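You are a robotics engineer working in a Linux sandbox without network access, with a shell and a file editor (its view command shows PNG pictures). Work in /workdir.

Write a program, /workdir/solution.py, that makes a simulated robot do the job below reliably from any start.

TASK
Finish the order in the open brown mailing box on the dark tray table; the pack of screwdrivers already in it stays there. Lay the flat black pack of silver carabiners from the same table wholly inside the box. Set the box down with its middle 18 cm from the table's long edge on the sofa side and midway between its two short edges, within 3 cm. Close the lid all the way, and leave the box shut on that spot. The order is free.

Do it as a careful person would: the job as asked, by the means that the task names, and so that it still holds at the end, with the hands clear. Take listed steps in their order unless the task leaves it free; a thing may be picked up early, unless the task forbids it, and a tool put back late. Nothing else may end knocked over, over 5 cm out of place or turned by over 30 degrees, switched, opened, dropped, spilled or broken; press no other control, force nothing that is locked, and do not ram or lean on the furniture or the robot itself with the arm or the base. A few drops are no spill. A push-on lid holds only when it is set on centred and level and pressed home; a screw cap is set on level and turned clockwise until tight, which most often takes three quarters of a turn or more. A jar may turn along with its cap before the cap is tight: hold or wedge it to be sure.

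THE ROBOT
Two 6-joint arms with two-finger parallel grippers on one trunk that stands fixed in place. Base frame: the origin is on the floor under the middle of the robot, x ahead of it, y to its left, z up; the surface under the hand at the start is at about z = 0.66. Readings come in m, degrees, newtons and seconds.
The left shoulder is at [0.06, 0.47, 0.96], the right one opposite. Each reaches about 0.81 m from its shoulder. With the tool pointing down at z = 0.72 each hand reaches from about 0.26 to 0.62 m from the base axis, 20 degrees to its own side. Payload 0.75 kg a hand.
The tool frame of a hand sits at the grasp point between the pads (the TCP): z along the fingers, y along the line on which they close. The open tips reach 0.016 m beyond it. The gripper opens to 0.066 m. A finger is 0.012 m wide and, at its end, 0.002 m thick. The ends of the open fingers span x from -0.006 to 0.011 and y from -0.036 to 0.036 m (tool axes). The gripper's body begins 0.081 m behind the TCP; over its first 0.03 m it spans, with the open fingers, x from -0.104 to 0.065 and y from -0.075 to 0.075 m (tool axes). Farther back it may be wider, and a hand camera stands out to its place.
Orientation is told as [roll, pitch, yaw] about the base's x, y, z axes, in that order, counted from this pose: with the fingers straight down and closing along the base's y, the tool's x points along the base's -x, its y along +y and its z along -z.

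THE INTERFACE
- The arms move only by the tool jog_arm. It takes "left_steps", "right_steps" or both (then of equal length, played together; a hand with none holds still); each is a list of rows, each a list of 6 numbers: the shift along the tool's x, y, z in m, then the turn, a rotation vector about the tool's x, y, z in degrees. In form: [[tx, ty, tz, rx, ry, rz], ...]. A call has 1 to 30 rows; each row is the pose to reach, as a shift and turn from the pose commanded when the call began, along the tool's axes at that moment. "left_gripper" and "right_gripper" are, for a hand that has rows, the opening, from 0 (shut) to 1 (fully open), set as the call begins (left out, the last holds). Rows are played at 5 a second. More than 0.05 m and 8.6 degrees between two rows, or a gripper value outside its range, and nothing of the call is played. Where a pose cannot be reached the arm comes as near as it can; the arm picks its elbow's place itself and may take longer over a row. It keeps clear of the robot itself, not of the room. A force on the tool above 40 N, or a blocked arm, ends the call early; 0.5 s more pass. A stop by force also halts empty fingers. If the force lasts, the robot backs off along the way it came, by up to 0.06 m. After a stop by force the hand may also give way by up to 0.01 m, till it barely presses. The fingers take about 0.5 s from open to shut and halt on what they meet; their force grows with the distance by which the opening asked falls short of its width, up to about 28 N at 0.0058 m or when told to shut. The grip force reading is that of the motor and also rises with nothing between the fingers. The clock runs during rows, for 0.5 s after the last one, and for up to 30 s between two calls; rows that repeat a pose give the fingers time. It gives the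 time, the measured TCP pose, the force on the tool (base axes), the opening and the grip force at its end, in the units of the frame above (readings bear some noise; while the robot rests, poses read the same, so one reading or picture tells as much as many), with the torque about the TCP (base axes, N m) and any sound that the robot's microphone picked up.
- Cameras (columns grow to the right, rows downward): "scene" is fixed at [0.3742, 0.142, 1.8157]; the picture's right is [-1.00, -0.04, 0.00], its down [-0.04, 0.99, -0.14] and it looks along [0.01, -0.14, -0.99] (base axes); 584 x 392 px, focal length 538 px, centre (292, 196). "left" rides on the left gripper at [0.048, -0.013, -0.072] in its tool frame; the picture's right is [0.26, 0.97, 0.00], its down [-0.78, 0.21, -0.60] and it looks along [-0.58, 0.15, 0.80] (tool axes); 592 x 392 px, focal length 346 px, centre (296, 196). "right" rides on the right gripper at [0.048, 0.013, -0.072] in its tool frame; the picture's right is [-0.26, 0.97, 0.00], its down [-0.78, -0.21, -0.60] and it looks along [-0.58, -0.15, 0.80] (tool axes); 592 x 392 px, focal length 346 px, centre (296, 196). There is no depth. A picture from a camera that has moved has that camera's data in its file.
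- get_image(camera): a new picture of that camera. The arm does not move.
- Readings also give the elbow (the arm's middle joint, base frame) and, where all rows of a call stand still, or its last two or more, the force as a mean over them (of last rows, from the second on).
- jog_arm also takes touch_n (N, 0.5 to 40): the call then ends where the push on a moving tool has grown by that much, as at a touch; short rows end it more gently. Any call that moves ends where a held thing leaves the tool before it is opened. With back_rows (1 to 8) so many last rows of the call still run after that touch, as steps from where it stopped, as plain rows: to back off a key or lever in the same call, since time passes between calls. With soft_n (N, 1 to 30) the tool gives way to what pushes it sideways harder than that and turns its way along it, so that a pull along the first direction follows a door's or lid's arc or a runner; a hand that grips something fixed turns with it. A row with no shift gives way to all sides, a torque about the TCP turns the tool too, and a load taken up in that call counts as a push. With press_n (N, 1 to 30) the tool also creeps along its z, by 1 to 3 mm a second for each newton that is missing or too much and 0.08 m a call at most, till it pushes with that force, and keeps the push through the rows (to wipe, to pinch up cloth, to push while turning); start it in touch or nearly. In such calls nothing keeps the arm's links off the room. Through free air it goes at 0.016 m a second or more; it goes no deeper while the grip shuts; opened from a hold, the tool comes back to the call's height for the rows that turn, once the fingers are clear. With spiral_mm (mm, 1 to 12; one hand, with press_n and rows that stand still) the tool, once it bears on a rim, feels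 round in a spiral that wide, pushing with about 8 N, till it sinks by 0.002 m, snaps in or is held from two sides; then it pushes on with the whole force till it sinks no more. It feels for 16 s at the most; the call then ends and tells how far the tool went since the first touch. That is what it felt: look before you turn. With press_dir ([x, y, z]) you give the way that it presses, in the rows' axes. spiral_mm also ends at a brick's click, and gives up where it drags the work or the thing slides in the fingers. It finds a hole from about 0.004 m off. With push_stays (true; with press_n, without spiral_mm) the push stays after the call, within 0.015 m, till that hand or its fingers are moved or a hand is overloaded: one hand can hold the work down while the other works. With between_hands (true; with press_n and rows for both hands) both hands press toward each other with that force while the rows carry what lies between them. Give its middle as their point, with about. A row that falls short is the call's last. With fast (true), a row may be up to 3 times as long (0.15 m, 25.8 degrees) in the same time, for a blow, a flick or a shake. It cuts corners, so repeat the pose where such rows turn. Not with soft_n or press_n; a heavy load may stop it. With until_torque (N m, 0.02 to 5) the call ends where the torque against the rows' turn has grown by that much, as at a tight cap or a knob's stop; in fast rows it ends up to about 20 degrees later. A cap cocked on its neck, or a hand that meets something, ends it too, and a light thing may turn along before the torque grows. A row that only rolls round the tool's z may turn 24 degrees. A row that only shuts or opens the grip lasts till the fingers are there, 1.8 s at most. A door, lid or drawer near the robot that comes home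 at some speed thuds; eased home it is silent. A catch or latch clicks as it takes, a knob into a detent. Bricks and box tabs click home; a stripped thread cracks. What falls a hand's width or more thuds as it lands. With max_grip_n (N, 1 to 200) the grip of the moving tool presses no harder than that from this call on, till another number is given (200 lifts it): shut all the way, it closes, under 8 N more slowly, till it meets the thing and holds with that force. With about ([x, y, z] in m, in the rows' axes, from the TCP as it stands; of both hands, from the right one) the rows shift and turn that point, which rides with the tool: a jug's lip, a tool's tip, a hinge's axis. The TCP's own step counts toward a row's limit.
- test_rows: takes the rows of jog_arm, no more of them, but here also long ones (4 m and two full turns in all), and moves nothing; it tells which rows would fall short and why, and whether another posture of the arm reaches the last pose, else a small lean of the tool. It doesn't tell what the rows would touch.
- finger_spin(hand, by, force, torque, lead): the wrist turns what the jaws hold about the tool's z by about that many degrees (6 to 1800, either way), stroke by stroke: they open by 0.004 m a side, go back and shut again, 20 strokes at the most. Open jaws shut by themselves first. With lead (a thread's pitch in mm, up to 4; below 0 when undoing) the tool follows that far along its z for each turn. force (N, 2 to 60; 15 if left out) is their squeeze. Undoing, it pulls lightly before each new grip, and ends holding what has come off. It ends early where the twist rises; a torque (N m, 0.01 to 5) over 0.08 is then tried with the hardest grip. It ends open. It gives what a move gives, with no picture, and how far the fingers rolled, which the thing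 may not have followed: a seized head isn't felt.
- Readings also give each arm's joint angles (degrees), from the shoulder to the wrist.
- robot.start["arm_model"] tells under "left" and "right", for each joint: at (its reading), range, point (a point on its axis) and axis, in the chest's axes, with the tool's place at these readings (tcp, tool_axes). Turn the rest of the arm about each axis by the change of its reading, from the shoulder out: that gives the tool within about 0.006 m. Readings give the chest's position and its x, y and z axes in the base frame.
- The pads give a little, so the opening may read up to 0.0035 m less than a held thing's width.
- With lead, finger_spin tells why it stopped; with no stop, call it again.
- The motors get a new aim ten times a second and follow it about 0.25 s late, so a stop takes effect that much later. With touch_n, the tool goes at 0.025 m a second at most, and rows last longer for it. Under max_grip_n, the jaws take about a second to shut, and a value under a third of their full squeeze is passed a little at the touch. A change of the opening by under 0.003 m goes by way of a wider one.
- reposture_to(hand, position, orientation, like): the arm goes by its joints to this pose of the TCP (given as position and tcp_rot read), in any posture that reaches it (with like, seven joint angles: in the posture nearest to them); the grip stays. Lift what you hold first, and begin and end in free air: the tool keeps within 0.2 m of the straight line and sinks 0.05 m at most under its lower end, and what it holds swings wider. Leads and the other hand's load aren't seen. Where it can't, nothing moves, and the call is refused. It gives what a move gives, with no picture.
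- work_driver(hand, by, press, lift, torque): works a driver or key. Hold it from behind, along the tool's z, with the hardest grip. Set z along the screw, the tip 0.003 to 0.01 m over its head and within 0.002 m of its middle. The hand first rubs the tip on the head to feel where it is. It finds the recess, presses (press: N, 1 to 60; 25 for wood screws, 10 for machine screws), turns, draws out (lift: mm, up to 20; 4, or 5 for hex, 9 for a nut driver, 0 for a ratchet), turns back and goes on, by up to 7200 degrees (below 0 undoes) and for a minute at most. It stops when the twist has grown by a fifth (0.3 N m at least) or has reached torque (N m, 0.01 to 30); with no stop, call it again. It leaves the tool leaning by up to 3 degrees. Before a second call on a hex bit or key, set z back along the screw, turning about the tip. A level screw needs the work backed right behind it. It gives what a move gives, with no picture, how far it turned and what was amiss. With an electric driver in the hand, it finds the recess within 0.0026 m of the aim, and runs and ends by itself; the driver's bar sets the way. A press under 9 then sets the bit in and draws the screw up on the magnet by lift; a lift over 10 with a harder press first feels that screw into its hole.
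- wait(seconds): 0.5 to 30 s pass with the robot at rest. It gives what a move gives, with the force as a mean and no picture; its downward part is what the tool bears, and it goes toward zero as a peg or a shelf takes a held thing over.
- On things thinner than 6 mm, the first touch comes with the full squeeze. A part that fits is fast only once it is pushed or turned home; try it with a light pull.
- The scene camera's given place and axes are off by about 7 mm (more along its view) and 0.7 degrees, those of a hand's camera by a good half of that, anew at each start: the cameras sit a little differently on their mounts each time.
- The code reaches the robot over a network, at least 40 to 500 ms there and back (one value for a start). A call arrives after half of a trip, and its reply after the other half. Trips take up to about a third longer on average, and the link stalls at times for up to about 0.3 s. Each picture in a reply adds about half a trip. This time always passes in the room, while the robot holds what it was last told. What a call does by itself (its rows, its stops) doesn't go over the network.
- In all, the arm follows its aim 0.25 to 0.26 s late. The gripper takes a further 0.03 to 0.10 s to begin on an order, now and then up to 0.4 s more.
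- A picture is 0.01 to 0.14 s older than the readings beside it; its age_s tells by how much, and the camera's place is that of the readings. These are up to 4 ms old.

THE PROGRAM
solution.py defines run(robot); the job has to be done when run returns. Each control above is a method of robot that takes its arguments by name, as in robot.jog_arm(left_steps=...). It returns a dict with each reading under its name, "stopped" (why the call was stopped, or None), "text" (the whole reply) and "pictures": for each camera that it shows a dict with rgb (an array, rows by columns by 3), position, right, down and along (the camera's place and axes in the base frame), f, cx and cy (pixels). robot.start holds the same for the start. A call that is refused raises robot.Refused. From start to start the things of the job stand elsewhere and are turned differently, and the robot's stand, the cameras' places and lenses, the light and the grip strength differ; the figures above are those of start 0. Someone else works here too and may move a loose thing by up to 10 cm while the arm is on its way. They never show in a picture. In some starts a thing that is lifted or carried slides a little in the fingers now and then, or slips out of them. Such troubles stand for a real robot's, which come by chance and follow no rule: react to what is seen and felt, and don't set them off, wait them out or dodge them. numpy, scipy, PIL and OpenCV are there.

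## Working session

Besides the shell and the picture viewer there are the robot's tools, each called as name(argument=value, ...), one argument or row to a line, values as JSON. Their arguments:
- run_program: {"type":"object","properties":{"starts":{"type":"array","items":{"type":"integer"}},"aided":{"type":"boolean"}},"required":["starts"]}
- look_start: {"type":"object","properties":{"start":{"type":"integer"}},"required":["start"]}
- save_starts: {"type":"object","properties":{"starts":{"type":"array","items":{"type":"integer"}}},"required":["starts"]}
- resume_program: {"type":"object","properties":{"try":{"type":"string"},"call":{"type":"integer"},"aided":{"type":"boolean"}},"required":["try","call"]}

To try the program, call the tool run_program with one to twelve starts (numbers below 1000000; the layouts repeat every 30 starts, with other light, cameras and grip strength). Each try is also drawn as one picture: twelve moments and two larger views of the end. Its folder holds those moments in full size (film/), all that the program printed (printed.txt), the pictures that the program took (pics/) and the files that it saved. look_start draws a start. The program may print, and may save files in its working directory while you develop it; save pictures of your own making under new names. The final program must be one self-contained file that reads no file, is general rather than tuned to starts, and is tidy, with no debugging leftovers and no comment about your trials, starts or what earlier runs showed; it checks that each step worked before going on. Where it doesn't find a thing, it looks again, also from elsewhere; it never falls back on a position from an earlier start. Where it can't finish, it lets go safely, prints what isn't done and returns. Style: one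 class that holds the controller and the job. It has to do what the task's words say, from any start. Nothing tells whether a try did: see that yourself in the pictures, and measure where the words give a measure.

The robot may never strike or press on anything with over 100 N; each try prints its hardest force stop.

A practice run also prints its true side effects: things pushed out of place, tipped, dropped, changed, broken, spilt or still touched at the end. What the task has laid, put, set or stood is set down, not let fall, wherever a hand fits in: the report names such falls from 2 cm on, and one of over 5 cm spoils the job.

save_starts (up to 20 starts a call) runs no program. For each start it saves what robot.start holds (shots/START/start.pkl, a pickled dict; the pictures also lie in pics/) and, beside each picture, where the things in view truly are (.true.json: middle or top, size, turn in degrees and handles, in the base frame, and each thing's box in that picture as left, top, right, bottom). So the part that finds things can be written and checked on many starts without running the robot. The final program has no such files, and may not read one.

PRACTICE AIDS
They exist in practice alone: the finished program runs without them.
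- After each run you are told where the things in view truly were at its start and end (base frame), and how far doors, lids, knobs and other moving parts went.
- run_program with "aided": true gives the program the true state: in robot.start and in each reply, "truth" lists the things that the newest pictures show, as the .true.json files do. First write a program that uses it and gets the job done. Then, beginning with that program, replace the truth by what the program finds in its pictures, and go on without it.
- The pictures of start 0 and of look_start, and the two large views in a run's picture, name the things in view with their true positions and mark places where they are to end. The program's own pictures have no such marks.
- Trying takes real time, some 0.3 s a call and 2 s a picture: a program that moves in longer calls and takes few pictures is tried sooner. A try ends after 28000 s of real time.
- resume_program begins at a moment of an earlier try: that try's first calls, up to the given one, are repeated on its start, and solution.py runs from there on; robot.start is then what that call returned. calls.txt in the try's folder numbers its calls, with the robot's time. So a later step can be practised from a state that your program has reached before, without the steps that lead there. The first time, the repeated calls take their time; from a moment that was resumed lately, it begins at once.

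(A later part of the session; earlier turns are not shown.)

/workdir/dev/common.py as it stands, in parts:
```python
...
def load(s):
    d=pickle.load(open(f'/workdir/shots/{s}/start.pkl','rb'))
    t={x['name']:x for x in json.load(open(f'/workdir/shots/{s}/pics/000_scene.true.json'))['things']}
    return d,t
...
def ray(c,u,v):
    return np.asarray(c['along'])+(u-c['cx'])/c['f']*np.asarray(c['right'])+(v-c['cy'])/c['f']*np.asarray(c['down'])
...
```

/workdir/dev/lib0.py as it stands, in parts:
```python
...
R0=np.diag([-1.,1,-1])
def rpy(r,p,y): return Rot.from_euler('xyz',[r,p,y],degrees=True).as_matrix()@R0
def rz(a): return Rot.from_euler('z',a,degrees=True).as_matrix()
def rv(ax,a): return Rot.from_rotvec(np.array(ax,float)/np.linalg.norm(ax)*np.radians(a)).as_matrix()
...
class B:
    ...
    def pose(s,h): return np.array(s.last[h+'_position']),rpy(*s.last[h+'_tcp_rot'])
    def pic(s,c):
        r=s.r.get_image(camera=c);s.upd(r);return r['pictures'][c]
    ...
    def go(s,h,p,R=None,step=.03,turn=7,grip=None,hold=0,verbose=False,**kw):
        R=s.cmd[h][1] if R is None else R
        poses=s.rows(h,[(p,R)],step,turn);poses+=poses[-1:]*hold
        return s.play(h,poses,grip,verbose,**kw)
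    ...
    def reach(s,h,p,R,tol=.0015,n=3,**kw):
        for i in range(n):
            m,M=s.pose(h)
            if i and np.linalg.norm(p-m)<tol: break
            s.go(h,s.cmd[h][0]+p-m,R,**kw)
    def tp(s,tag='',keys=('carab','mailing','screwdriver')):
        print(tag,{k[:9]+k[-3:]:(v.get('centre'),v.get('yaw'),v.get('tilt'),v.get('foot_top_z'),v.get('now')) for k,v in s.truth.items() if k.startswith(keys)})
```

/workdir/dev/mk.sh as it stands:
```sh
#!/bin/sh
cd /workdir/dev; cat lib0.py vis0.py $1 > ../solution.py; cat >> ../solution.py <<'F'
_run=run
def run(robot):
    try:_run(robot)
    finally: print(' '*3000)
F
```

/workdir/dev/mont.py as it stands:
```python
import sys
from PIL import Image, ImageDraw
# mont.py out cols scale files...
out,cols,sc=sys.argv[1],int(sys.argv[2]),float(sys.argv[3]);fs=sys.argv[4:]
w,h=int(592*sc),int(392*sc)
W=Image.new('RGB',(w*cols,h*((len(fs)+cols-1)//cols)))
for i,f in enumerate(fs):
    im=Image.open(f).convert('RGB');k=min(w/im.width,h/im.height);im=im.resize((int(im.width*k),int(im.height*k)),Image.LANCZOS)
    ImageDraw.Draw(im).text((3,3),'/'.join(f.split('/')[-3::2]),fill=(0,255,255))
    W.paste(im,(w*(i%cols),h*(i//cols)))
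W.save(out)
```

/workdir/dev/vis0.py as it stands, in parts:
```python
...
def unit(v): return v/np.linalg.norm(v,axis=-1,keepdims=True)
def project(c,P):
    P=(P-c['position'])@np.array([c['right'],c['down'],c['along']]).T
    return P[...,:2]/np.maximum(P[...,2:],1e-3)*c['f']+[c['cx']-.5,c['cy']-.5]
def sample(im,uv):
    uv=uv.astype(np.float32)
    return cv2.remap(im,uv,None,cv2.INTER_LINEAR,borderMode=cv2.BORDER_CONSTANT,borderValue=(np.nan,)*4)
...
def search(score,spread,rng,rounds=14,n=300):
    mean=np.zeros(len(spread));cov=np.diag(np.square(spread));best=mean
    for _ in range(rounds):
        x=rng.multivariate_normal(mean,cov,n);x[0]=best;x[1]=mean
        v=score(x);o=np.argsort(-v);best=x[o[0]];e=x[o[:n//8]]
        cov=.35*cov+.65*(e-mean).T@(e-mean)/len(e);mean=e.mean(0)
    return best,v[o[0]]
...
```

View /workdir/pics/a.png

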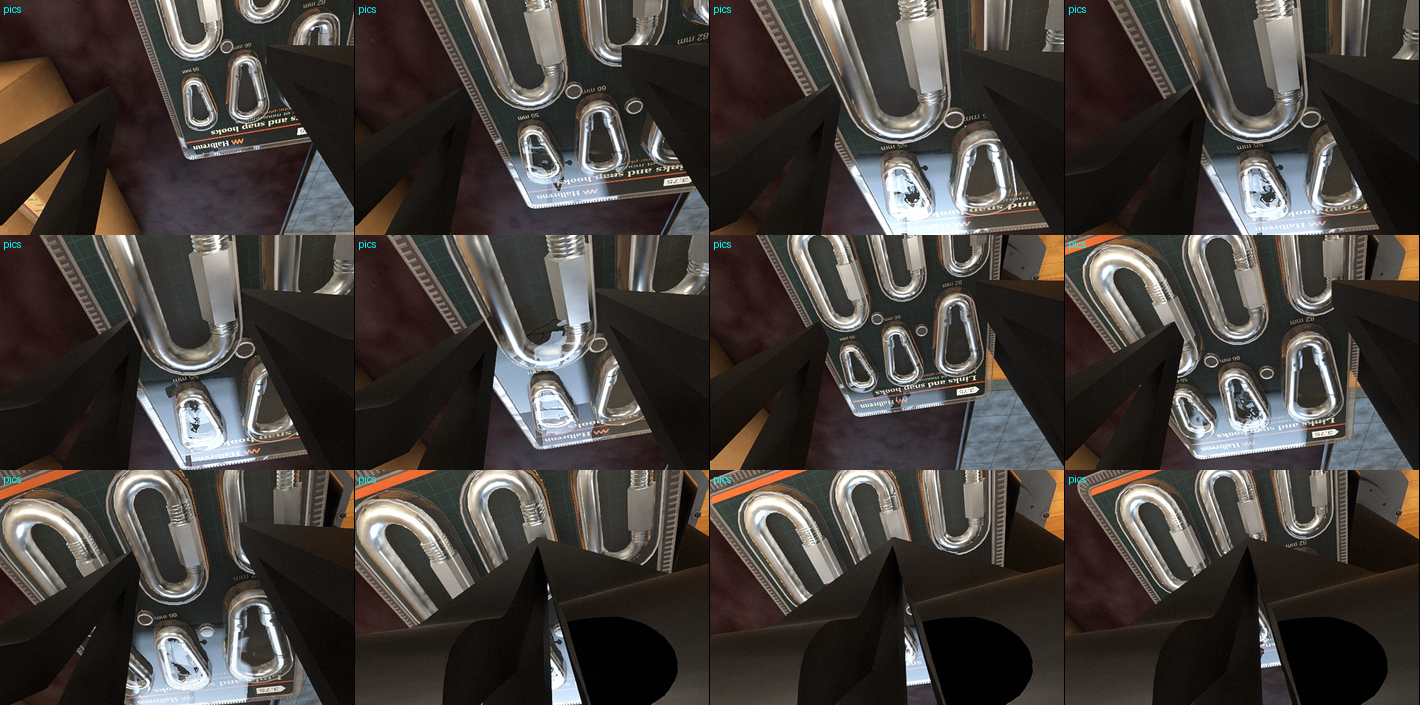

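```bash
cd /workdir/dev && sed -i "s/s.cmd\[h\]=(s.pose(h)\[0\]+\[0,0,.004\],.*;break/s.cmd[h]=s.pose(h);break/" lib0.py && cat > e2.py <<'E'
def eul(R): return Rot.from_matrix(R).as_euler('xyz',degrees=True).round(1)
def run(robot):
    b=B(robot);h='right'
    b.go('left',[.33,.42,1.05],rpy(0,0,0))
    for G,op,sg in (([.005,-.003],.042,-90),([-.0475,-.018],.046,-90),([-.0475,-.006],.050,-90),([.041,-.037],.055,90),([-.0095,-.048],.043,90)):
        print('==== grasp',G)
        t=b.truth['carabiner pack']
        p=np.array(t['centre'])-[0,0,.007];R=rz(t['yaw'])
        def aim(z): return p+R@[G[0],G[1],z+.016],R@rpy(0,0,sg)
        def look(**k):
            c=b.pic(h);q,Q,v,seen,*_=(fit_pack if "tilt" in k else find_pack)(c,h,p,R,**k);m,M=b.pose(h)
            print('FIT',q,eul(Q),round(v,2),round(seen,2),'tip in pack',Q.T@(m+M[:,2]*.016-q),eul(Q.T@M@R0))
            return (q,Q) if v>(.2 if 'tilt' in k else .4) else (p,R)
        b.go(h,*aim(.07),grip=1)
        p,R=look(shift=.008)
        b.reach(h,*aim(.04),n=1)
        p,R=look(shift=.006)
        b.reach(h,*aim(.024),grip=op/.066,n=2)
        b.go(h,b.cmd[h][0]-[0,0,.045],step=.003,touch_n=12)
        look(shift=.004,tilt=1.5)
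        b.go(h,b.cmd[h][0]-[0,0,.003],grip=0,hold=4)
        p,R=look(shift=.004,tilt=1.5)
        for dz in (.04,.025,.025):
            m=b.pose(h)[0]
            b.go(h,b.cmd[h][0]+[0,0,dz],step=.006)
            p=p+b.pose(h)[0]-m
            p,R=look(shift=.004,tilt=4);b.tp('TRUE','carab')
        b.last=robot.wait(seconds=15);b.pic('scene');b.tp('TRUE','carab')
        b.go(h,b.cmd[h][0]-[0,0,.08],step=.008)
        b.go(h,b.cmd[h][0],grip=op/.066,hold=3)
        b.go(h,b.cmd[h][0]+[0,0,.1]);b.pic('scene');b.tp('TRUE','carab')
E
sed -i "s/finally: print(' '\*3000)/finally: print('\\\\n'*3000)/" mk.sh; ./mk.sh e2.py
```

```text
(no output)
```

run_program(
  starts=[27],
  aided=true,
)

```text
start 27: the program ran to its end; ended at 252 s after 110 calls; force stops 2, the hardest at 40 N; side effects: none; picture: runs/008_start27/film.png
truly, at the start (base frame, m): carabiner pack middle [0.34, -0.13, 0.667], turned 0.0 degrees; mailing box middle [0.529, -0.033, 0.704], turned -90.0 degrees; tray table top [0.457, -0.05, 0.66], turned -90.0 degrees; mailing box lid middle [0.639, -0.033, 0.855], turned to 100.0 degrees (shut 0.0, open 100.0)
truly, at the end (base frame, m): carabiner pack middle [0.326, -0.109, 0.667], turned -1.0 degrees; mailing box middle [0.535, -0.032, 0.704], turned -88.0 degrees; tray table top [0.457, -0.05, 0.66], turned -90.0 degrees; mailing box lid middle [0.645, -0.029, 0.855], turned to 100.0 degrees (shut 0.0, open 100.0); screwdriver pack middle [0.53, -0.033, 0.678], turned 1.0 degrees
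truly, parts that move: mailing box lid turns from 0 (shut) to 100 (open) degrees: 100 at the start, 100 to 100 on the way, 100 at the end
```

```bash
cd /workdir/runs/008_start27 && grep "FIT\|TRUE\|====\|TEXT\|op 0.0[0-9]* [23][0-9]" printed.txt | sed "s/cmd.*F /F /; s/FIT.*\] 0/FIT 0/; s/{'carabinerack': //; s/; the commanded pose.*//" | cut -c1-200 | head -90
```

```text
==== grasp [0.005, -0.003]
FIT 0.73 0.59 tip in pack [ 0.0082 -0.0151  0.0718] [ -2.4   4.1 -92.8]
FIT 0.66 0.64 tip in pack [ 0.0042 -0.0013  0.0363] [  0.4  -1.9 -89.4]
  TEXT ["stopped in row 9 (right hand): the force on the tool changed by as much as was asked
FIT 0.48 0.55 tip in pack [ 0.0024 -0.0064 -0.0003] [ -0.3  -0.1 -90. ]
t20.0 right F [-4.3, -6.0, 2.0] op 0.0255 32.6 None
FIT 0.31 0.56 tip in pack [ 0.0079 -0.0058  0.0002] [  0.2  -0.8 -88.2]
t23.5 right F [8.9, 11.5, -14.3] op 0.0252 33.2 None
FIT 0.27 0.59 tip in pack [0.0079 0.0003 0.0048] [ -0.7 -20.3 -86.4]
TRUE ([0.332, -0.134, 0.692], 0.0, 12, [0.662, 0.721], None)}
FIT 0.11 0.68 tip in pack [0.0159 0.0151 0.0084] [ -3.8 -26.2 -87.7]
TRUE ([0.332, -0.126, 0.667], 2.0, 0, [0.66, 0.673], None)}
t29.1 right F [-2.1, -2.8, 0.8] op 0.0 25.4 stopped in row 1 (right hand): the held thing left the tool
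  TEXT ['stopped in row 1 (right hand): the held thing left the tool
FIT 0.11 0.68 tip in pack [0.0159 0.0145 0.009 ] [ -4.  -25.9 -87.1]
TRUE ([0.332, -0.126, 0.667], 2.0, 0, [0.66, 0.673], None)}
TRUE ([0.332, -0.126, 0.667], 2.0, 0, [0.66, 0.673], None)}
  TEXT ['stopped in row 10 (right hand): the force on the tool passed its limit at 40 N (the readings are from after the stop)
TRUE ([0.329, -0.114, 0.667], 0.0, 0, [0.66, 0.673], None)}
==== grasp [-0.0475, -0.018]
FIT 0.66 0.31 tip in pack [-0.0512 -0.0408  0.0685] [ -1.9   5.7 -92.6]
FIT 0.64 0.38 tip in pack [-0.0489 -0.0131  0.0466] [  0.6  -4.9 -88.7]
  TEXT ["stopped in row 9 (right hand): the force on the tool changed by as much as was asked
FIT 0.46 0.34 tip in pack [-0.0487 -0.022  -0.0001] [ -2.5  -3.  -87.1]
t67.8 right F [-0.6, -0.4, 4.0] op 0.0297 33.0 None
FIT 0.33 0.33 tip in pack [-0.0472 -0.0236 -0.0004] [  4.   -2.4 -87.2]
t71.2 right F [6.7, 10.4, -14.2] op 0.0291 31.1 None
FIT 0.37 0.33 tip in pack [-0.0479 -0.0227  0.0002] [  1.5  -3.9 -88.3]
TRUE ([0.325, -0.118, 0.686], 1.0, 4, [0.674, 0.699], None)}
t75.0 right F [0.5, -0.1, 0.8] op 0.0 25.7 stopped in row 5 (right hand): the held thing left the tool
  TEXT ['stopped in row 5 (right hand): the held thing left the tool
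FIT 0.13 0.52 tip in pack [-0.0402  0.0056  0.016 ] [  3.  -19.9 -80.1]
TRUE ([0.324, -0.115, 0.667], 1.0, 0, [0.66, 0.673], None)}
t78.1 right F [5.9, 9.0, -9.8] op 0.0 26.2 None
FIT 0.13 0.51 tip in pack [-0.0427 -0.0016  0.0213] [  6.9  -9.7 -79.1]
TRUE ([0.324, -0.115, 0.667], 1.0, 0, [0.66, 0.673], None)}
TRUE ([0.324, -0.115, 0.667], 1.0, 0, [0.66, 0.673], None)}
t98.5 right F [-10.4, -16.2, 26.0] op 0.0 26.4 None
TRUE ([0.348, -0.11, 0.667], 1.0, 0, [0.66, 0.673], None)}
==== grasp [-0.0475, -0.006]
FIT 0.71 0.37 tip in pack [-0.0537 -0.0161  0.0724] [  1.4   1.9 -91.2]
FIT 0.63 0.42 tip in pack [-0.0405 -0.0034  0.0424] [ -4.    0.7 -91.4]
  TEXT ["stopped in row 6 (right hand): the force on the tool changed by as much as was asked
FIT 0.51 0.34 tip in pack [-0.0529 -0.0151  0.0026] [  1.8  -2.1 -87.9]
t116.6 right F [-3.5, -6.3, 0.9] op 0.0302 32.8 None
FIT 0.32 0.4 tip in pack [-0.0466 -0.0057  0.0084] [-10.   -4.1 -85.7]
t120.2 right F [7.4, 12.1, -14.2] op 0.0297 32.6 None
FIT 0.31 0.41 tip in pack [-0.0461 -0.004   0.0118] [ -1.8 -16.4 -86.5]
TRUE ([0.341, -0.112, 0.692], 1.0, 13, [0.66, 0.724], None)}
t123.3 right F [6.7, 12.2, -14.3] op 0.0294 33.2 None
FIT 0.37 0.38 tip in pack [-0.0491 -0.0113  0.0095] [  7.5 -26.4 -93.5]
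TRUE ([0.341, -0.11, 0.717], 2.0, 23, [0.666, 0.768], None)}
t126.6 right F [7.0, 12.0, -12.2] op 0.0294 33.2 None
FIT 0.38 0.38 tip in pack [-0.0486 -0.0115  0.01  ] [  7.1 -26.8 -93.4]
TRUE ([0.34, -0.111, 0.741], 2.0, 23, [0.689, 0.793], None)}
TRUE ([0.34, -0.111, 0.744], 2.0, 25, [0.69, 0.798], None)}
t147.0 right F [-7.7, -10.9, 6.1] op 0.0291 32.9 None
TRUE ([0.343, -0.109, 0.667], 1.0, 0, [0.66, 0.673], None)}
==== grasp [0.041, -0.037]
FIT 0.64 0.47 tip in pack [ 0.0402 -0.0255  0.0842] [ 2.   4.8 88.1]
FIT 0.54 0.41 tip in pack [ 0.0495 -0.0353  0.0359] [-0.1 -7.8 90.3]
  TEXT ["stopped in row 12 (right hand): the force on the tool changed by as much as was asked
FIT 0.41 0.48 tip in pack [ 0.0389 -0.0403  0.0007] [-8.4  1.9 90.8]
t171.6 right F [2.5, 0.4, 5.5] op 0.0426 32.6 None
FIT 0.35 0.48 tip in pack [ 0.0392 -0.04    0.0017] [-3.2  3.2 90.1]
t175.3 right F [10.4, 11.8, -14.3] op 0.0426 32.1 None
FIT 0.36 0.43 tip in pack [ 0.0417 -0.0338 -0.007 ] [ 4.3  2.3 91.4]
TRUE ([0.337, -0.114, 0.689], 1.0, 1, [0.68, 0.697], None)}
t178.4 right F [8.1, 7.8, -13.1] op 0.0426 32.8 None
FIT 0.34 0.47 tip in pack [ 0.0399 -0.0383 -0.0018] [-3.8 -1.8 90.5]
TRUE ([0.338, -0.113, 0.714], 0.0, 1, [0.705, 0.723], None)}
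t181.5 right F [10.6, 11.0, -12.1] op 0.0426 33.1 None
FIT 0.37 0.47 tip in pack [ 0.0399 -0.0379 -0.0022] [-2.3 -2.  90.7]
TRUE ([0.338, -0.112, 0.74], 1.0, 1, [0.732, 0.749], None)}
TRUE ([0.337, -0.112, 0.743], 1.0, 1, [0.733, 0.752], None)}
t201.7 right F [-9.0, -9.7, 6.1] op 0.0426 32.6 None
TRUE ([0.34, -0.11, 0.667], 1.0, 0, [0.66, 0.673], None)}
==== grasp [-0.0095, -0.048]
FIT 0.64 0.82 tip in pack [-0.011  -0.049   0.0603] [ 3.4 -0.6 87.6]
FIT 0.64 0.77 tip in pack [-0.0055 -0.0476  0.0579] [ 0.1  0.3 90.3]
  TEXT ["stopped in row 5 (right hand): the force on the tool changed by as much as was asked
FIT 0.36 0.74 tip in pack [-0.0107 -0.0486  0.0033] [-3.3  1.2 89.1]
t218.7 right F [-4.7, -4.5, 2.0] op 0.0311 33.5 None
FIT 0.31 0.74 tip in pack [-0.0103 -0.0486  0.0038] [-2.6  0.8 89.3]
t222.2 right F [8.3, 10.8, -14.1] op 0.0308 32.9 None
FIT 0.32 0.74 tip in pack [-0.0109 -0.0474  0.0097] [-0.5 -6.  89.6]
TRUE ([0.339, -0.112, 0.686], 0.0, 9, [0.66, 0.713], None)}
t225.1 right F [8.5, 11.9, -10.0] op 0.0 25.7 None
FIT 0.12 0.79 tip in pack [-0.0185 -0.0543  0.0064] [-2.7  0.2 90.6]
TRUE ([0.338, -0.116, 0.667], 0.0, 0, [0.66, 0.673], None)}
```

```bash
cd /workdir/dev && cat > e3.py <<'E'
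def run(robot):
    b=B(robot);h='right'
    b.go('left',[.33,.42,1.05],rpy(0,0,0))
    b.go('left',[.36,.22,.86],rv([1,0,0],-25)@rpy(0,0,-70))
    c=np.array(b.truth['mailing box']['centre'])
    K=('mailing',)
    b.go(h,[c[0]-.06,c[1],.95],rpy(0,0,180),grip=1)
    b.go(h,[c[0]-.06,c[1],.83]);b.pic(h);b.tp('TRUE',K)
    c=np.array(b.truth['mailing box']['centre'])
    b.go(h,[c[0]-.06,c[1],.735]);b.pic(h);b.tp('TRUE',K)
    b.go(h,[c[0]-.0925-.03,c[1],.735],step=.006);b.pic('left');b.tp('TRUE',K)
    b.go(h,[c[0]-.0925-.015,c[1],.735],step=.006)
    b.go(h,[c[0]-.0925-.015,c[1],.9]);b.pic('scene');b.tp('TRUE',K)
    H=np.array(b.truth['mailing box lid']['pivot'])
    def P(th,r,off,y,lean):
        t=np.radians(th);R=rv([1,0,0],lean)@rpy(0,0,-90)
        return H+r*np.array([-np.cos(t),0,np.sin(t)])+off*np.array([np.sin(t),0,np.cos(t)])+[0,y,0]-.016*R[:,2],R
    b.go(h,[.42,-.2,1.0],rpy(0,0,-90),grip=0)
    b.go(h,*P(100,.26,.03,-.13,50))
    b.go(h,*P(100,.155,.03,-.12,50));b.pic('left');b.tp('TRUE',K)
    for th in (95,85,75,65,55,45,35,25,15,8):
        b.go(h,*P(th,.155,.004,-.12,50*min(1,th/70)),step=.008);b.tp('TRUE',K)
        if th in(65,35,8):b.pic('left');b.tp('TRUE',K)
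    b.go(h,*P(30,.155,.004,-.12,0),step=.008);b.pic('left');b.tp('TRUE',K)
    b.go(h,*P(25,.17,.004,0,0),step=.02)
    for off in (.03,.02,.015,.01,.005,0,-.004,-.008):
        b.go(h,*P(0,.17,off,0,0),step=.004);b.tp('TRUE',K)
    b.pic('left');b.tp('TRUE',K)
    b.go(h,*P(0,.17,.12,0,0),step=.01);b.pic('left');b.pic(h);b.tp('TRUE',K)
    b.last=robot.wait(seconds=20);b.pic('scene');b.tp('TRUE',K)
E
./mk.sh e3.py
```

```text
(no output)
```

run_program(
  starts=[8],
  aided=true,
)

```text
start 8: the program crashed; ended at 12 s after 3 calls; force stops 0; side effects: none; picture: runs/009_start8/film.png
truly, at the start (base frame, m): carabiner pack middle [0.288, -0.027, 0.667], turned -16.0 degrees; mailing box middle [0.543, -0.044, 0.704], turned -90.0 degrees; tray table top [0.407, -0.05, 0.66], turned -90.0 degrees; mailing box lid middle [0.653, -0.044, 0.855], turned to 100.0 degrees (shut 0.0, open 100.0); screwdriver pack middle [0.541, -0.044, 0.678], turned 0.0 degrees
truly, at the end (base frame, m): carabiner pack middle [0.288, -0.027, 0.667], turned -16.0 degrees; mailing box middle [0.543, -0.044, 0.704], turned -90.0 degrees; tray table top [0.407, -0.05, 0.66], turned -90.0 degrees; mailing box lid middle [0.653, -0.044, 0.855], turned to 100.0 degrees (shut 0.0, open 100.0); screwdriver pack middle [0.541, -0.044, 0.678], turned 0.0 degrees
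truly, parts that move: mailing box lid turns from 0 (shut) to 100 (open) degrees: 100 at the start, 100 to 100 on the way, 100 at the end





































































































































































































































































































































































































































































































































































































































































































































































































































































































































































































































































































































































































































































































































































































































































































































































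Traceback (most recent call last):
  File "solution.py", line 192, in run
    try:_run(robot)
        ~~~~^^^^^^^
  File "solution.py", line 166, in run
    b.go(h,[c[0]-.06,c[1],.95],rpy(0,0,180),grip=1)
    ~~~~^^^^^^^^^^^^^^^^^^^^^^^^^^^^^^^^^^^^^^^^^^^
  File "solution.py", line 43, in go
    return s.play(h,poses,grip,verbose,**kw)
           ~~~~~~^^^^^^^^^^^^^^^^^^^^^^^^^^^
  File "solution.py", line 57, in play
    if not L['stopped'] and (np.linalg.norm(s.pose(h)[0]-part[-1][0])>.04 or Rot.from_matrix(s.pose(h)[1]@part[-1][1].T).magnitude()>.12): raise RuntimeError('lost')
                                                                                                                                           ^^^^^^^^^^^^^^^^^^^^^^^^^^
RuntimeError: lost
```

```bash
cd /workdir/runs/009_start8 && grep . printed.txt | cut -c1-330 | head -5; cd /workdir/dev; sed -i "s/b.go('left',\[.36,.22,.86\],rv(\[1,0,0\],-25)@rpy(0,0,-70))/b.go('left',[.33,.26,.83],rv([1,0,0],-30)@rpy(0,0,-80))/; s/b.go(h,\[c\[0\]-.06,c\[1\],.95\],rpy(0,0,180),grip=1)/b.go(h,[c[0]-.06,c[1],.9],rv([0,1,0],-15)@rpy(0,0,180),grip=1)/" e3.py; python3 - <<'E'
s=open('/workdir/dev/mk.sh').read()
s=s.replace("    finally:","    except Exception:\n        import traceback;print(traceback.format_exc())\n    finally:")
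open('/workdir/dev/mk.sh','w').write(s)
E
./mk.sh e3.py
```

```text
t2.8 left cmd [0.33 0.42 1.05] err [ 0.0014 -0.0015 -0.0089] rerr [-0.4  0.7 -0.1] F [12.4, -2.7, 4.5] op 0.066 0.0 None
t6.3 left cmd [0.36 0.22 0.86] err [-0.0026  0.0009 -0.0013] rerr [-0.4  0.2  0.2] F [-8.9, 5.4, 3.9] op 0.066 0.0 None
t11.6 right cmd [ 0.483 -0.044  0.95 ] err [-0.0155 -0.025   0.01  ] rerr [ -0.1  -0.1 -24.6] F [-5.5, -6.2, 1.2] op 0.066 0.0 None
  TEXT ['right hand out of reach, approached as far as the arm can: row 23 (row 23: the arm is stretched; short by 0.006 m and 3.0 degrees)']
Traceback (most recent call last):
```

run_program(
  starts=[8],
  aided=true,
)

```text
start 8: the program ran to its end; ended at 34 s after 15 calls; force stops 0; side effects: none; picture: runs/010_start8/film.png
truly, at the start (base frame, m): carabiner pack middle [0.288, -0.027, 0.667], turned -16.0 degrees; mailing box middle [0.543, -0.044, 0.704], turned -90.0 degrees; tray table top [0.407, -0.05, 0.66], turned -90.0 degrees; mailing box lid middle [0.653, -0.044, 0.855], turned to 100.0 degrees (shut 0.0, open 100.0); screwdriver pack middle [0.541, -0.044, 0.678], turned 0.0 degrees
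truly, at the end (base frame, m): carabiner pack middle [0.287, -0.027, 0.667], turned -15.0 degrees; mailing box middle [0.484, -0.048, 0.704], turned -92.0 degrees; tray table top [0.407, -0.05, 0.66], turned -90.0 degrees; mailing box lid middle [0.594, -0.052, 0.855], turned to 100.0 degrees (shut 0.0, open 100.0); screwdriver pack middle [0.483, -0.048, 0.678], turned -2.0 degrees
truly, parts that move: mailing box lid turns from 0 (shut) to 100 (open) degrees: 100 at the start, 100 to 100 on the way, 100 at the end
```

```bash
cd /workdir/runs/010_start8 && grep . printed.txt | grep -v TRUE | cut -c1-230 | sed -n 6,14p
```

```text
t18.9 right cmd [ 0.4205 -0.044   0.735 ] err [ 0.0036 -0.0061 -0.0177] rerr [-1.2  0.5 -0.6] F [16.6, 19.7, -7.7] op 0.066 0.0 None
t20.3 right cmd [ 0.4355 -0.044   0.735 ] err [-0.0017 -0.0005 -0.0073] rerr [-0.4 -0.   0.1] F [-11.9, -14.8, 2.4] op 0.066 0.2 None
t22.1 right cmd [ 0.4355 -0.044   0.9   ] err [-0.0025 -0.0028 -0.029 ] rerr [-1.9  1.2 -0.1] F [-0.5, -1.0, -9.1] op 0.066 0.0 None
t28.9 right cmd [ 0.4242 -0.1581  0.9732] err [ 0.0013  0.0035 -0.0179] rerr [-0.8  0.8  0.8] F [16.8, 16.1, 0.1] op 0.0 22.1 None
t31.7 right cmd [ 0.42 -0.2   1.  ] err [ 0.0017  0.0036 -0.016 ] rerr [-0.6  0.7  0.6] F [17.3, 13.3, 1.0] op 0.0 22.5 None
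t33.7 right cmd [ 0.6507 -0.1933  1.0101] err [-0.0349 -0.0004 -0.0048] rerr [-7.7 -0.1 -0.1] F [-22.1, -5.0, -4.0] op 0.0 21.8 None
  TEXT ['right hand out of reach, approached as far as the arm can: row 7 (row 7: the arm is stretched; short by 0.006 m and 1.0 degrees)']
Traceback (most recent call last):
  File "solution.py", line 192, in run
```

```bash
cd /workdir/dev && cat > kin.py <<'E'
class Chain:
    def __init__(s,model,chest):
        use=[i for i,a in enumerate(model['axis']) if np.any(a)]
        s.use=use;s.at=np.radians(model['at'])[use];s.range=np.radians(model['range'])[use]
        s.axis=np.array(model['axis'])[use];s.axis/=np.linalg.norm(s.axis,axis=1)[:,None];s.point=np.array(model['point'])[use]+chest
        s.tcp=np.array(model['tcp'])+chest;s.R=Rot.from_matrix(np.array(model['tool_axes']).T).as_matrix()
    def fk(s,q):
        R,t=np.eye(3),np.zeros(3);ax=[];pt=[]
        for a,p,T in zip(s.axis,s.point,Rot.from_rotvec(s.axis*(q-s.at)[:,None]).as_matrix()):
            ax.append(R@a);pt.append(R@p+t);t=t+R@(p-T@p);R=R@T
        p=R@s.tcp+t;ax=np.array(ax)
        return p,R@s.R,np.hstack([np.cross(ax,p-np.array(pt)),ax]).T
    def ik(s,p,R,q):
        for _ in range(30):
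            a,A,J=s.fk(q);e=np.r_[p-a,Rot.from_matrix(R@A.T).as_rotvec()]
            if np.linalg.norm(e)<2e-5:return q
            d=J.T@np.linalg.solve(J@J.T+1e-5*np.eye(6),e);q=q+d/max(1,np.abs(d).max()/.3)
        return None
E
cat > e4.py <<'E'
def run(robot):
    b=B(robot);rng=np.random.default_rng(1);log=[]
    b.go('left',[.33,.42,1.05],rpy(0,0,0));h='right'
    def rec(): log.append((b.cmd[h],{k:v for k,v in b.last.items() if k.startswith(h)}))
    rec()
    for i in range(14):
        p=rng.uniform([.3,-.25,.81],[.44,0,.88]);R=Rot.from_rotvec(rng.normal(0,.1,3)).as_matrix()@rpy(0,0,rng.uniform(60,120))
        b.go(h,p,R);rec()
        for j in range(4):
            sz=[.02,.01,.004,.004][j]
            b.go(h,b.cmd[h][0]+rng.normal(0,sz,3).clip(-.02,.02),Rot.from_rotvec(rng.normal(0,sz*2,3)).as_matrix()@b.cmd[h][1],step=.005);rec()
    pickle.dump((robot.start['arm_model'],log),open('log.pkl','wb'))
    print('#####')
    K=('mailing',)
    b.go('left',[.33,.26,.83],rv([1,0,0],-30)@rpy(0,0,-80));b.pic('left')
    H=np.array(b.truth['mailing box lid']['pivot'])
    def P(th,r,off,y,lean):
        t=np.radians(th);R=rv([1,0,0],lean)@rpy(0,0,-90)
        return H+r*np.array([-np.cos(t),0,np.sin(t)])+off*np.array([np.sin(t),0,np.cos(t)])+[0,y,0]-.016*R[:,2],R
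    b.go(h,[.42,-.3,.95],rpy(0,0,-90),grip=0)
    b.go(h,[.45,-.3,.92],P(100,.155,.03,-.12,65)[1])
    b.go(h,*P(100,.155,.03,-.23,65))
    b.go(h,*P(100,.155,.03,-.12,65));b.pic('left');b.tp('TRUE',K)
    for th in (95,85,75,65,55,45,35,25,15,8):
        b.go(h,*P(th,.155,.004,-.12,65*min(1,th/70)),step=.008);b.tp('TRUE',K)
        if th in(65,35,8):b.pic('left');b.tp('TRUE',K)
    b.go(h,*P(30,.155,.004,-.12,0),step=.008);b.pic('left');b.tp('TRUE',K)
    b.go(h,*P(25,.17,.004,0,0),step=.02)
    for off in (.03,.02,.015,.01,.005,0,-.004,-.008):
        b.go(h,*P(0,.17,off,0,0),step=.004);b.tp('TRUE',K)
    b.pic('left');b.tp('TRUE',K)
    b.go(h,*P(0,.17,.12,0,0),step=.01);b.pic('left');b.pic(h);b.tp('TRUE',K)
    b.last=robot.wait(seconds=20);b.pic('scene');b.tp('TRUE',K)
E
./mk.sh e4.py
```

```text
(no output)
```

run_program(
  starts=[14,44],
  aided=true,
)

```text
start 14: the program ran to its end; ended at 188 s after 108 calls; force stops 0; side effects: none; picture: runs/011_start14/film.png
truly, at the start (base frame, m): carabiner pack middle [0.285, -0.047, 0.667], turned -176.0 degrees; mailing box middle [0.484, -0.066, 0.704], turned -90.0 degrees; tray table top [0.407, -0.05, 0.66], turned -90.0 degrees; mailing box lid middle [0.594, -0.066, 0.855], turned to 100.0 degrees (shut 0.0, open 100.0); screwdriver pack middle [0.482, -0.066, 0.678], turned 0.0 degrees
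truly, at the end (base frame, m): carabiner pack middle [0.285, -0.047, 0.667], turned -176.0 degrees; mailing box middle [0.484, -0.066, 0.704], turned -90.0 degrees; mailing box lid middle [0.469, -0.066, 0.748], turned to -0.0 degrees (shut 0.0, open 100.0)
truly, parts that move: mailing box lid turns from 0 (shut) to 100 (open) degrees: 100 at the start, -0 to 100 on the way, -0 at the end

start 44: the program ran to its end; ended at 167 s after 108 calls; force stops 0; side effects: none; picture: runs/011_start44/film.png
truly, at the start (base frame, m): carabiner pack middle [0.285, -0.047, 0.667], turned -176.0 degrees; mailing box middle [0.484, -0.066, 0.704], turned -90.0 degrees; tray table top [0.407, -0.05, 0.66], turned -90.0 degrees; mailing box lid middle [0.594, -0.066, 0.855], turned to 100.0 degrees (shut 0.0, open 100.0); screwdriver pack middle [0.482, -0.066, 0.678], turned 0.0 degrees
truly, at the end (base frame, m): carabiner pack middle [0.285, -0.047, 0.667], turned -176.0 degrees; mailing box middle [0.484, -0.066, 0.704], turned -90.0 degrees; mailing box lid middle [0.469, -0.066, 0.748], turned to -0.0 degrees (shut 0.0, open 100.0)
truly, parts that move: mailing box lid turns from 0 (shut) to 100 (open) degrees: 100 at the start, -0 to 100 on the way, -0 at the end
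```

```bash
cd /workdir/runs/011_start14 && sed -n '/#####/,$p' printed.txt | grep . | sed "s/TRUE.*None, None, None,/   lid/; s/rerr.*F /F /; s/op 0.0.*None//" | tr -d '\n' | sed 's/t1[0-9][0-9]\.[0-9] /\n/g' | cut -c1-220 | tail -24; python3 /workdir/dev/mont.py /workdir/pics/a.png 3 0.8 $(ls pics/*.png | grep -v 000_ | tail -9); cd /workdir/dev; cat > t2.py <<'E'
from common import *
exec(open('lib0.py').read());exec(open('kin.py').read())
from scipy.optimize import least_squares
for run in ('011_start14','011_start44'):
    m,log=pickle.load(open(f'../runs/{run}/log.pkl','rb'))
    C=Chain(m['right'],np.array([0,0,.96]))
    Q=np.array([np.radians(r['right_joint angles'])[C.use] for _,r in log])
    print('fk err',np.array([C.fk(q)[0]-r['right_position'] for q,(_,r) in zip(Q,log)]).std(0))
    Qm=np.array([C.ik(np.array(r['right_position']),rpy(*r['right_tcp_rot']),q) for q,(c,r) in zip(Q,log)])
    tau=np.array([C.fk(q)[2].T@np.r_[r['right_wrist_force'],r['right_torque']] for q,(_,r) in zip(Q,log)])
    p0,A0=log[0][0];D=R0@A0.T
    def errs(x): return np.degrees(Qm-np.array([C.ik(p0+x+D@(c[0]-p0),D@c[1],q) for q,(c,r) in zip(Q,log)]))
    E=errs(np.zeros(3))
    for j in range(6):
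        k=np.polyfit(E[:,j],tau[:,j],1);print(j,'K',k.round(3),'res',(E[:,j]-(tau[:,j]-k[1])/k[0]).std().round(3),'range',np.percentile(E[:,j],[2,15,50,85,98]).round(2))
    Qc=np.degrees(Qm)-E
    if run.endswith('14'):
      for j in (0,1,2,4):
        d=np.diff(np.degrees(Qm[:,j]));o=np.argsort(d);print(j,' '.join(f'{d[i]:.1f}:{E[i+1,j]:.1f}' for i in o[::2]))
E
python3 t2.py
```

```text
right cmd [ 0.45 -0.3   0.92] err [0.0011 0.0015 0.0003] F [-0.5, 1.4, 4.6] 
right cmd [ 0.6335 -0.3105  0.9032] err [-0.0014  0.0022 -0.0045] F [-26.2, 2.3, 2.3] 
right cmd [ 0.6335 -0.2005  0.9032] err [-0.001  -0.0013 -0.0028] F [-29.5, -4.9, 3.2]    lid 99.7)}
right cmd [ 0.5945 -0.2005  0.9098] err [-0.0008 -0.0014 -0.0248] F [26.5, 3.2, -6.3]    lid 87.5)}
right cmd [ 0.5675 -0.2005  0.9105] err [-0.001  -0.0012 -0.0224] F [22.6, 2.9, -7.2]    lid 74.6)}
right cmd [ 0.5407 -0.2005  0.9065] err [-0.0004 -0.0009 -0.0199] F [20.9, 1.7, -8.3]    lid 4.6)}
right cmd [ 0.5151 -0.1999  0.8991] err [ 0.0006  0.0001 -0.0177] F [19.3, 3.0, -7.5]    lid 4.6)}   lid 4.6)}
right cmd [ 0.4914 -0.1984  0.8883] err [ 0.0003  0.0005 -0.0163] F [18.4, 3.0, -7.8]    lid 4.6)}
right cmd [ 0.4702 -0.1967  0.8734] err [-0.0008 -0.0002 -0.0163] F [17.9, 4.4, -6.3]    lid 4.6)}
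right cmd [ 0.4523 -0.1946  0.8547] err [-0.0004  0.0007 -0.0156] F [17.3, 6.0, -5.8]    lid 4.6)}   lid 4.6)}
right cmd [ 0.4382 -0.1923  0.8328] err [-0.0001  0.0003 -0.0102] F [8.7, 2.2, -2.5]    lid 4.6)}
right cmd [ 0.4283 -0.1899  0.8085] err [ 0.0003 -0.0007 -0.0011] F [-13.2, -8.7, 1.1]    lid 4.6)}
right cmd [ 0.4241 -0.1881  0.7904] err [-0.0008 -0.0013 -0.0015] F [-12.1, -10.2, 2.4]    lid 4.6)}   lid 4.6)}
right cmd [ 0.4448 -0.186   0.846 ] err [-0.0026 -0.0017 -0.0097] F [-9.7, -8.1, -3.2]    lid 4.6)}
right cmd [ 0.4246 -0.066   0.8405] err [ 0.0021  0.0002 -0.0022] F [-16.5, -18.8, 0.6] 
right cmd [ 0.407 -0.066  0.795] err [0.0034 0.0021 0.0021] F [3.2, 4.6, 5.6]    lid 4.6)}
right cmd [ 0.407 -0.066  0.785] err [0.0032 0.002  0.0012] F [2.6, 3.2, 5.4]    lid 4.6)}
right cmd [ 0.407 -0.066  0.78 ] err [0.003  0.002  0.0016] F [2.3, 2.1, 4.9]    lid 4.6)}
right cmd [ 0.407 -0.066  0.775] err [0.0034 0.0023 0.0035] F [1.6, 1.3, 7.2]    lid 4.3)}
right cmd [ 0.407 -0.066  0.77 ] err [0.0034 0.0022 0.0034] F [1.7, 0.9, 6.4]    lid 2.7)}
right cmd [ 0.407 -0.066  0.765] err [0.0032 0.0024 0.0037] F [3.4, 3.4, 8.2]    lid 1.0)}
right cmd [ 0.407 -0.066  0.761] err [0.0032 0.0023 0.0046] F [4.3, 4.1, 9.2]    lid -0.0)}
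right cmd [ 0.407 -0.066  0.757] err [0.0034 0.0024 0.0085] F [0.5, -0.8, 14.5]    lid -0.0)}   lid -0.0)}
right cmd [ 0.407 -0.066  0.885] err [-0.0029 -0.0022 -0.0257] F [-2.0, -1.6, -9.3]    lid -0.0)}   lid -0.0)}
fk err [0.0003 0.0002 0.0003]
0 K [ 1.107 -0.109] res 0.303 range [-0.21 -0.12  0.07  0.23  0.34]
1 K [-1.032  2.105] res 1.747 range [-0.43  0.04  1.42  2.54  2.97]
2 K [ 6.253 -1.728] res 0.535 range [-0.86 -0.31  0.35  0.8   1.71]
3 K [0.149 0.014] res 0.962 range [-0.59 -0.47 -0.22  0.01  0.18]
4 K [-4.538 -1.113] res 0.733 range [-1.01 -0.6  -0.17  0.15  0.6 ]
5 K [0.063 0.003] res 0.661 range [-0.67 -0.37 -0.02  0.24  0.4 ]
0 -16.5:0.2 -11.8:0.1 -8.8:0.2 -1.5:0.2 -1.3:-0.0 -1.1:0.1 -1.0:0.3 -0.6:0.2 -0.6:0.2 -0.5:0.2 -0.3:0.3 -0.2:0.1 -0.1:0.2 -0.1:0.3 -0.0:0.1 -0.0:0.2 -0.0:0.1 0.0:0.3 0.0:-0.1 0.1:0.3 0.1:-0.0 0.1:-0.1 0.2:-0.1 0.3:-0.1 0.3:-0.1 0.5:0.2 0.8:-0.1 0.8:0.0 0.9:-0.1 1.0:-0.3 2.1:-0.1 3.0:-0.1 4.6:-0.1 11.2:-0.1 16.5:-0.1
1 -30.9:2.8 -12.7:2.2 -6.6:2.1 -4.9:2.3 -2.7:2.3 -2.5:2.5 -1.7:2.4 -1.1:2.9 -0.8:2.6 -0.4:2.5 -0.3:2.6 -0.2:1.1 -0.2:2.1 -0.1:1.8 -0.1:0.7 -0.1:0.4 -0.0:-0.1 -0.0:1.4 -0.0:0.8 -0.0:1.6 0.0:0.2 0.0:2.0 0.0:0.1 0.1:0.2 0.1:1.7 0.2:0.1 0.2:1.1 0.4:0.1 0.7:-0.0 1.0:-0.1 2.0:0.0 4.1:0.3 7.2:0.1 9.0:-0.3 28.1:-0.2
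2 -54.9:1.3 -41.7:0.8 -16.5:1.4 -11.7:0.3 -8.4:1.0 -3.5:0.8 -2.0:0.8 -1.9:0.2 -1.7:0.5 -1.2:0.5 -1.1:0.9 -0.7:0.7 -0.5:0.5 -0.3:0.5 -0.2:0.8 -0.1:0.4 0.0:0.3 0.0:0.2 0.1:0.9 0.2:0.5 0.3:0.6 0.5:0.1 0.5:-0.0 0.8:-0.3 0.9:-0.2 1.5:-0.1 2.4:0.2 3.2:-0.2 3.8:-0.7 5.4:0.5 6.7:-0.1 7.5:-0.3 12.6:-0.7 16.6:-0.3 31.4:-0.2
4 -30.3:0.3 -21.9:0.1 -14.0:0.4 -7.6:0.3 -3.9:0.3 -3.8:0.4 -2.9:-0.4 -2.1:0.2 -1.6:-0.2 -1.1:-0.1 -0.9:-0.1 -0.8:-0.2 -0.8:0.1 -0.7:0.2 -0.2:-1.0 -0.1:-0.3 -0.1:-0.5 -0.0:-0.6 0.0:-0.2 0.1:-0.7 0.1:-0.2 0.1:-0.1 0.3:-0.6 0.5:-0.5 0.8:-0.6 1.0:-0.3 1.7:-0.1 2.1:-0.5 2.4:-0.4 3.3:-0.4 4.4:-0.6 4.9:-0.5 9.1:-0.0 10.1:-0.6 15.3:-0.9
fk err [0.0003 0.0002 0.0003]
0 K [ 0.954 -0.069] res 0.344 range [-0.22 -0.15  0.07  0.29  0.4 ]
1 K [-0.998  2.06 ] res 1.522 range [-0.41  0.05  1.18  2.39  3.08]
2 K [ 4.726 -0.866] res 0.778 range [-1.16 -0.49  0.32  0.79  1.64]
3 K [0.17  0.017] res 0.869 range [-0.43 -0.29 -0.03  0.15  0.33]
4 K [-3.96  -0.667] res 0.806 range [-1.07 -0.56 -0.13  0.42  0.68]
5 K [0.067 0.008] res 0.633 range [-0.61 -0.34 -0.06  0.24  0.43]
```

View /workdir/pics/a.png

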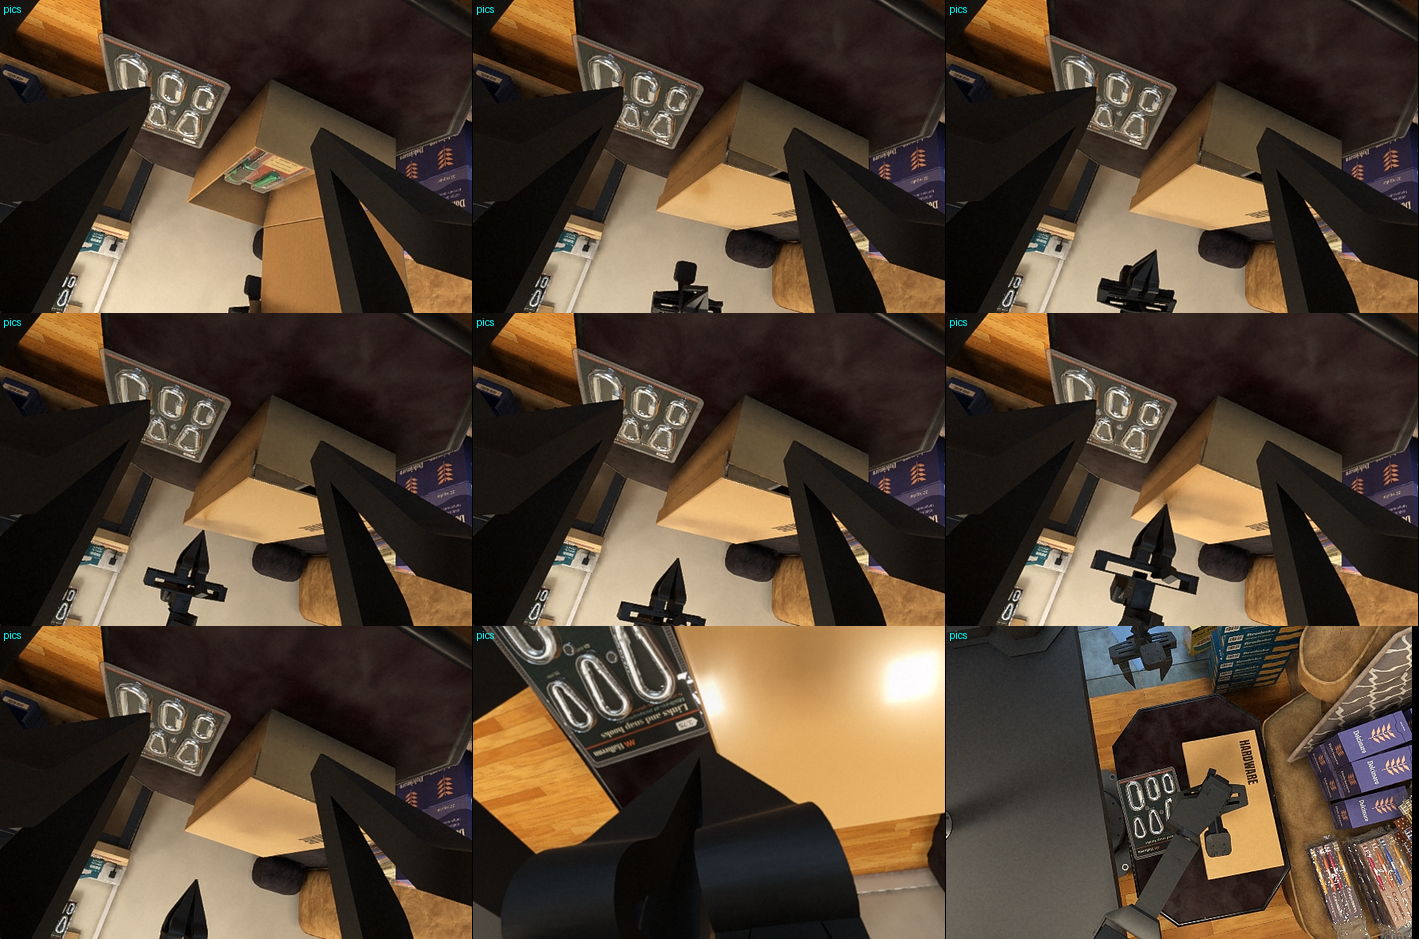

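```bash
cd /workdir/dev && cat > t3.py <<'E'
from common import *
exec(open('lib0.py').read());exec(open('vis0.py').read())
def toolcam(d,h,c=None):
    c=dict(c or d['pictures'][h]);R=rpy(*d[h+'_tcp_rot']);p=np.array(d[h+'_position'])
    c['position']=R.T@(c['position']-p)
    for k in('right','down','along'):c[k]=R.T@c[k]
    return c
D=[load(s)[0] for s in range(40)]
print(np.array([toolcam(d,'right')['position'] for d in D]).std(0),{k:np.mean([toolcam(d,'right')[k] for d in D],0) for k in('position','right','down','along')})
c=toolcam(D[13],'right')
def ony(u,v,y):
    r=ray(c,u,v);return c['position']+r*(y-c['position'][1])/r[1]
# outline vertices, dark on the right-hand side when walking
V=[np.array([ony(60,232,-.045),ony(188,146,-.0355),ony(198,175,-.033),ony(172,340,-.033)]),np.array([ony(570,310,.033),ony(446,115,.033),ony(446,75,.033),ony(580,86,.042)])]
def pts(V,h):
    P,N=[],[]
    for v in V:
        for a,b in zip(v[:-1],v[1:]):
            n=max(8,int(np.linalg.norm(b-a)/.0015));p=a+(b-a)*((np.arange(n)+.5)/n)[:,None]
            P.append(p);N.append(unit(np.cross(b-a,p-c['position'])))
    m=[1,1 if h=='right' else -1,1]
    return np.vstack(P)*m,np.vstack(N)*m
def prep(k,gap): return cv2.GaussianBlur(np.log(k['rgb'].max(-1).astype(np.float32)+20),(0,0),gap*1500)
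def sc(k,im,P,N,gap,x): return np.tanh(1.5*(sample(im,project(k,P+N*gap-x[:,None]))-sample(im,project(k,P-N*gap-x[:,None]))))
def fit(k,h,V):
    P,N=pts(V,h);x0=np.zeros(3);rng=np.random.default_rng(0)
    for gap,sp in((.004,.003),(.0015,.0015),(.0005,.0006)):
        im=prep(k,gap)
        x,v=search(lambda x:np.nansum(sc(k,im,P,N,gap,x+x0),1),[sp]*3,rng,rounds=8,n=200);x0=x0+x
    return x0,v/len(P)
K=[(toolcam(d,h),h) for d in D for h in('right','left')]
for it in range(3):
    F=[fit(k,h,V) for k,h in K]
    X=np.array([f[0]*[1,1 if h=='right' else -1,1] for f,(k,h) in zip(F,K)]);S=np.array([f[1] for f in F])
    print('mean',X.mean(0),'sd',X.std(0),'max',abs(X).max(0),'score',np.percentile(S,[0,10,50,90]))
    if it==2:break
    ims=[prep(k,.0005) for k,h in K]
    def tot(V):
        PN={h:pts(V,h) for h in('left','right')}
        return sum(np.nansum(sc(k,im,*PN[h],.0005,f[0][None]))/len(PN[h][0]) for (k,h),im,f in zip(K,ims,F))
    best=tot(V);rng=np.random.default_rng(it)
    for i in range(500):
        W=[v.copy() for v in V];W[rng.integers(2)][rng.integers(4)]+=rng.normal(0,.0003,3)*[1,0,1]
        t=tot(W)
        if t>best:best,V=t,W
    V=[v-X.mean(0) for v in V]
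print((np.array(V)*1000).round(1).tolist())
out=[]
for i in np.argsort(S)[:6]:
    k,h=K[i];im=(np.sqrt(k['rgb']/255)*255).astype(np.uint8)
    for u in project(k,pts(V,h)[0]-F[i][0]):cv2.circle(im,tuple(u.round().astype(int)),1,(0,255,0),-1)
    out.append(im)
Image.fromarray(np.vstack([np.hstack(out[:3]),np.hstack(out[3:])])).resize((1332,588)).save('../pics/a.png')
E
python3 t3.py
```

```text
[0.0003 0.0004 0.0002] {'position': array([ 0.0484,  0.0127, -0.0713]), 'right': array([-0.2559,  0.9667,  0.    ]), 'down': array([-0.7758, -0.2054, -0.5966]), 'along': array([-0.5767, -0.1527,  0.8025])}
mean [ 0.0019  0.0061 -0.0019] sd [0.0037 0.0021 0.0054] max [0.0107 0.0103 0.0113] score [0.4087 0.4439 0.509  0.5651]
mean [ 0.0001 -0.0001 -0.0005] sd [0.0038 0.0022 0.0058] max [0.0087 0.0058 0.0139] score [0.4967 0.5335 0.6381 0.7502]
mean [ 0.     -0.0001 -0.0003] sd [0.0037 0.0022 0.0058] max [0.0086 0.0058 0.0131] score [0.5107 0.5398 0.6604 0.7821]
[[[13.7, -51.0, -15.4], [2.2, -41.5, 28.6], [-6.3, -39.0, 24.6], [-17.0, -39.0, -25.3]], [[9.4, 27.0, -47.1], [12.2, 27.0, -8.2], [20.3, 27.0, -9.0], [24.2, 36.0, -28.4]]]
```

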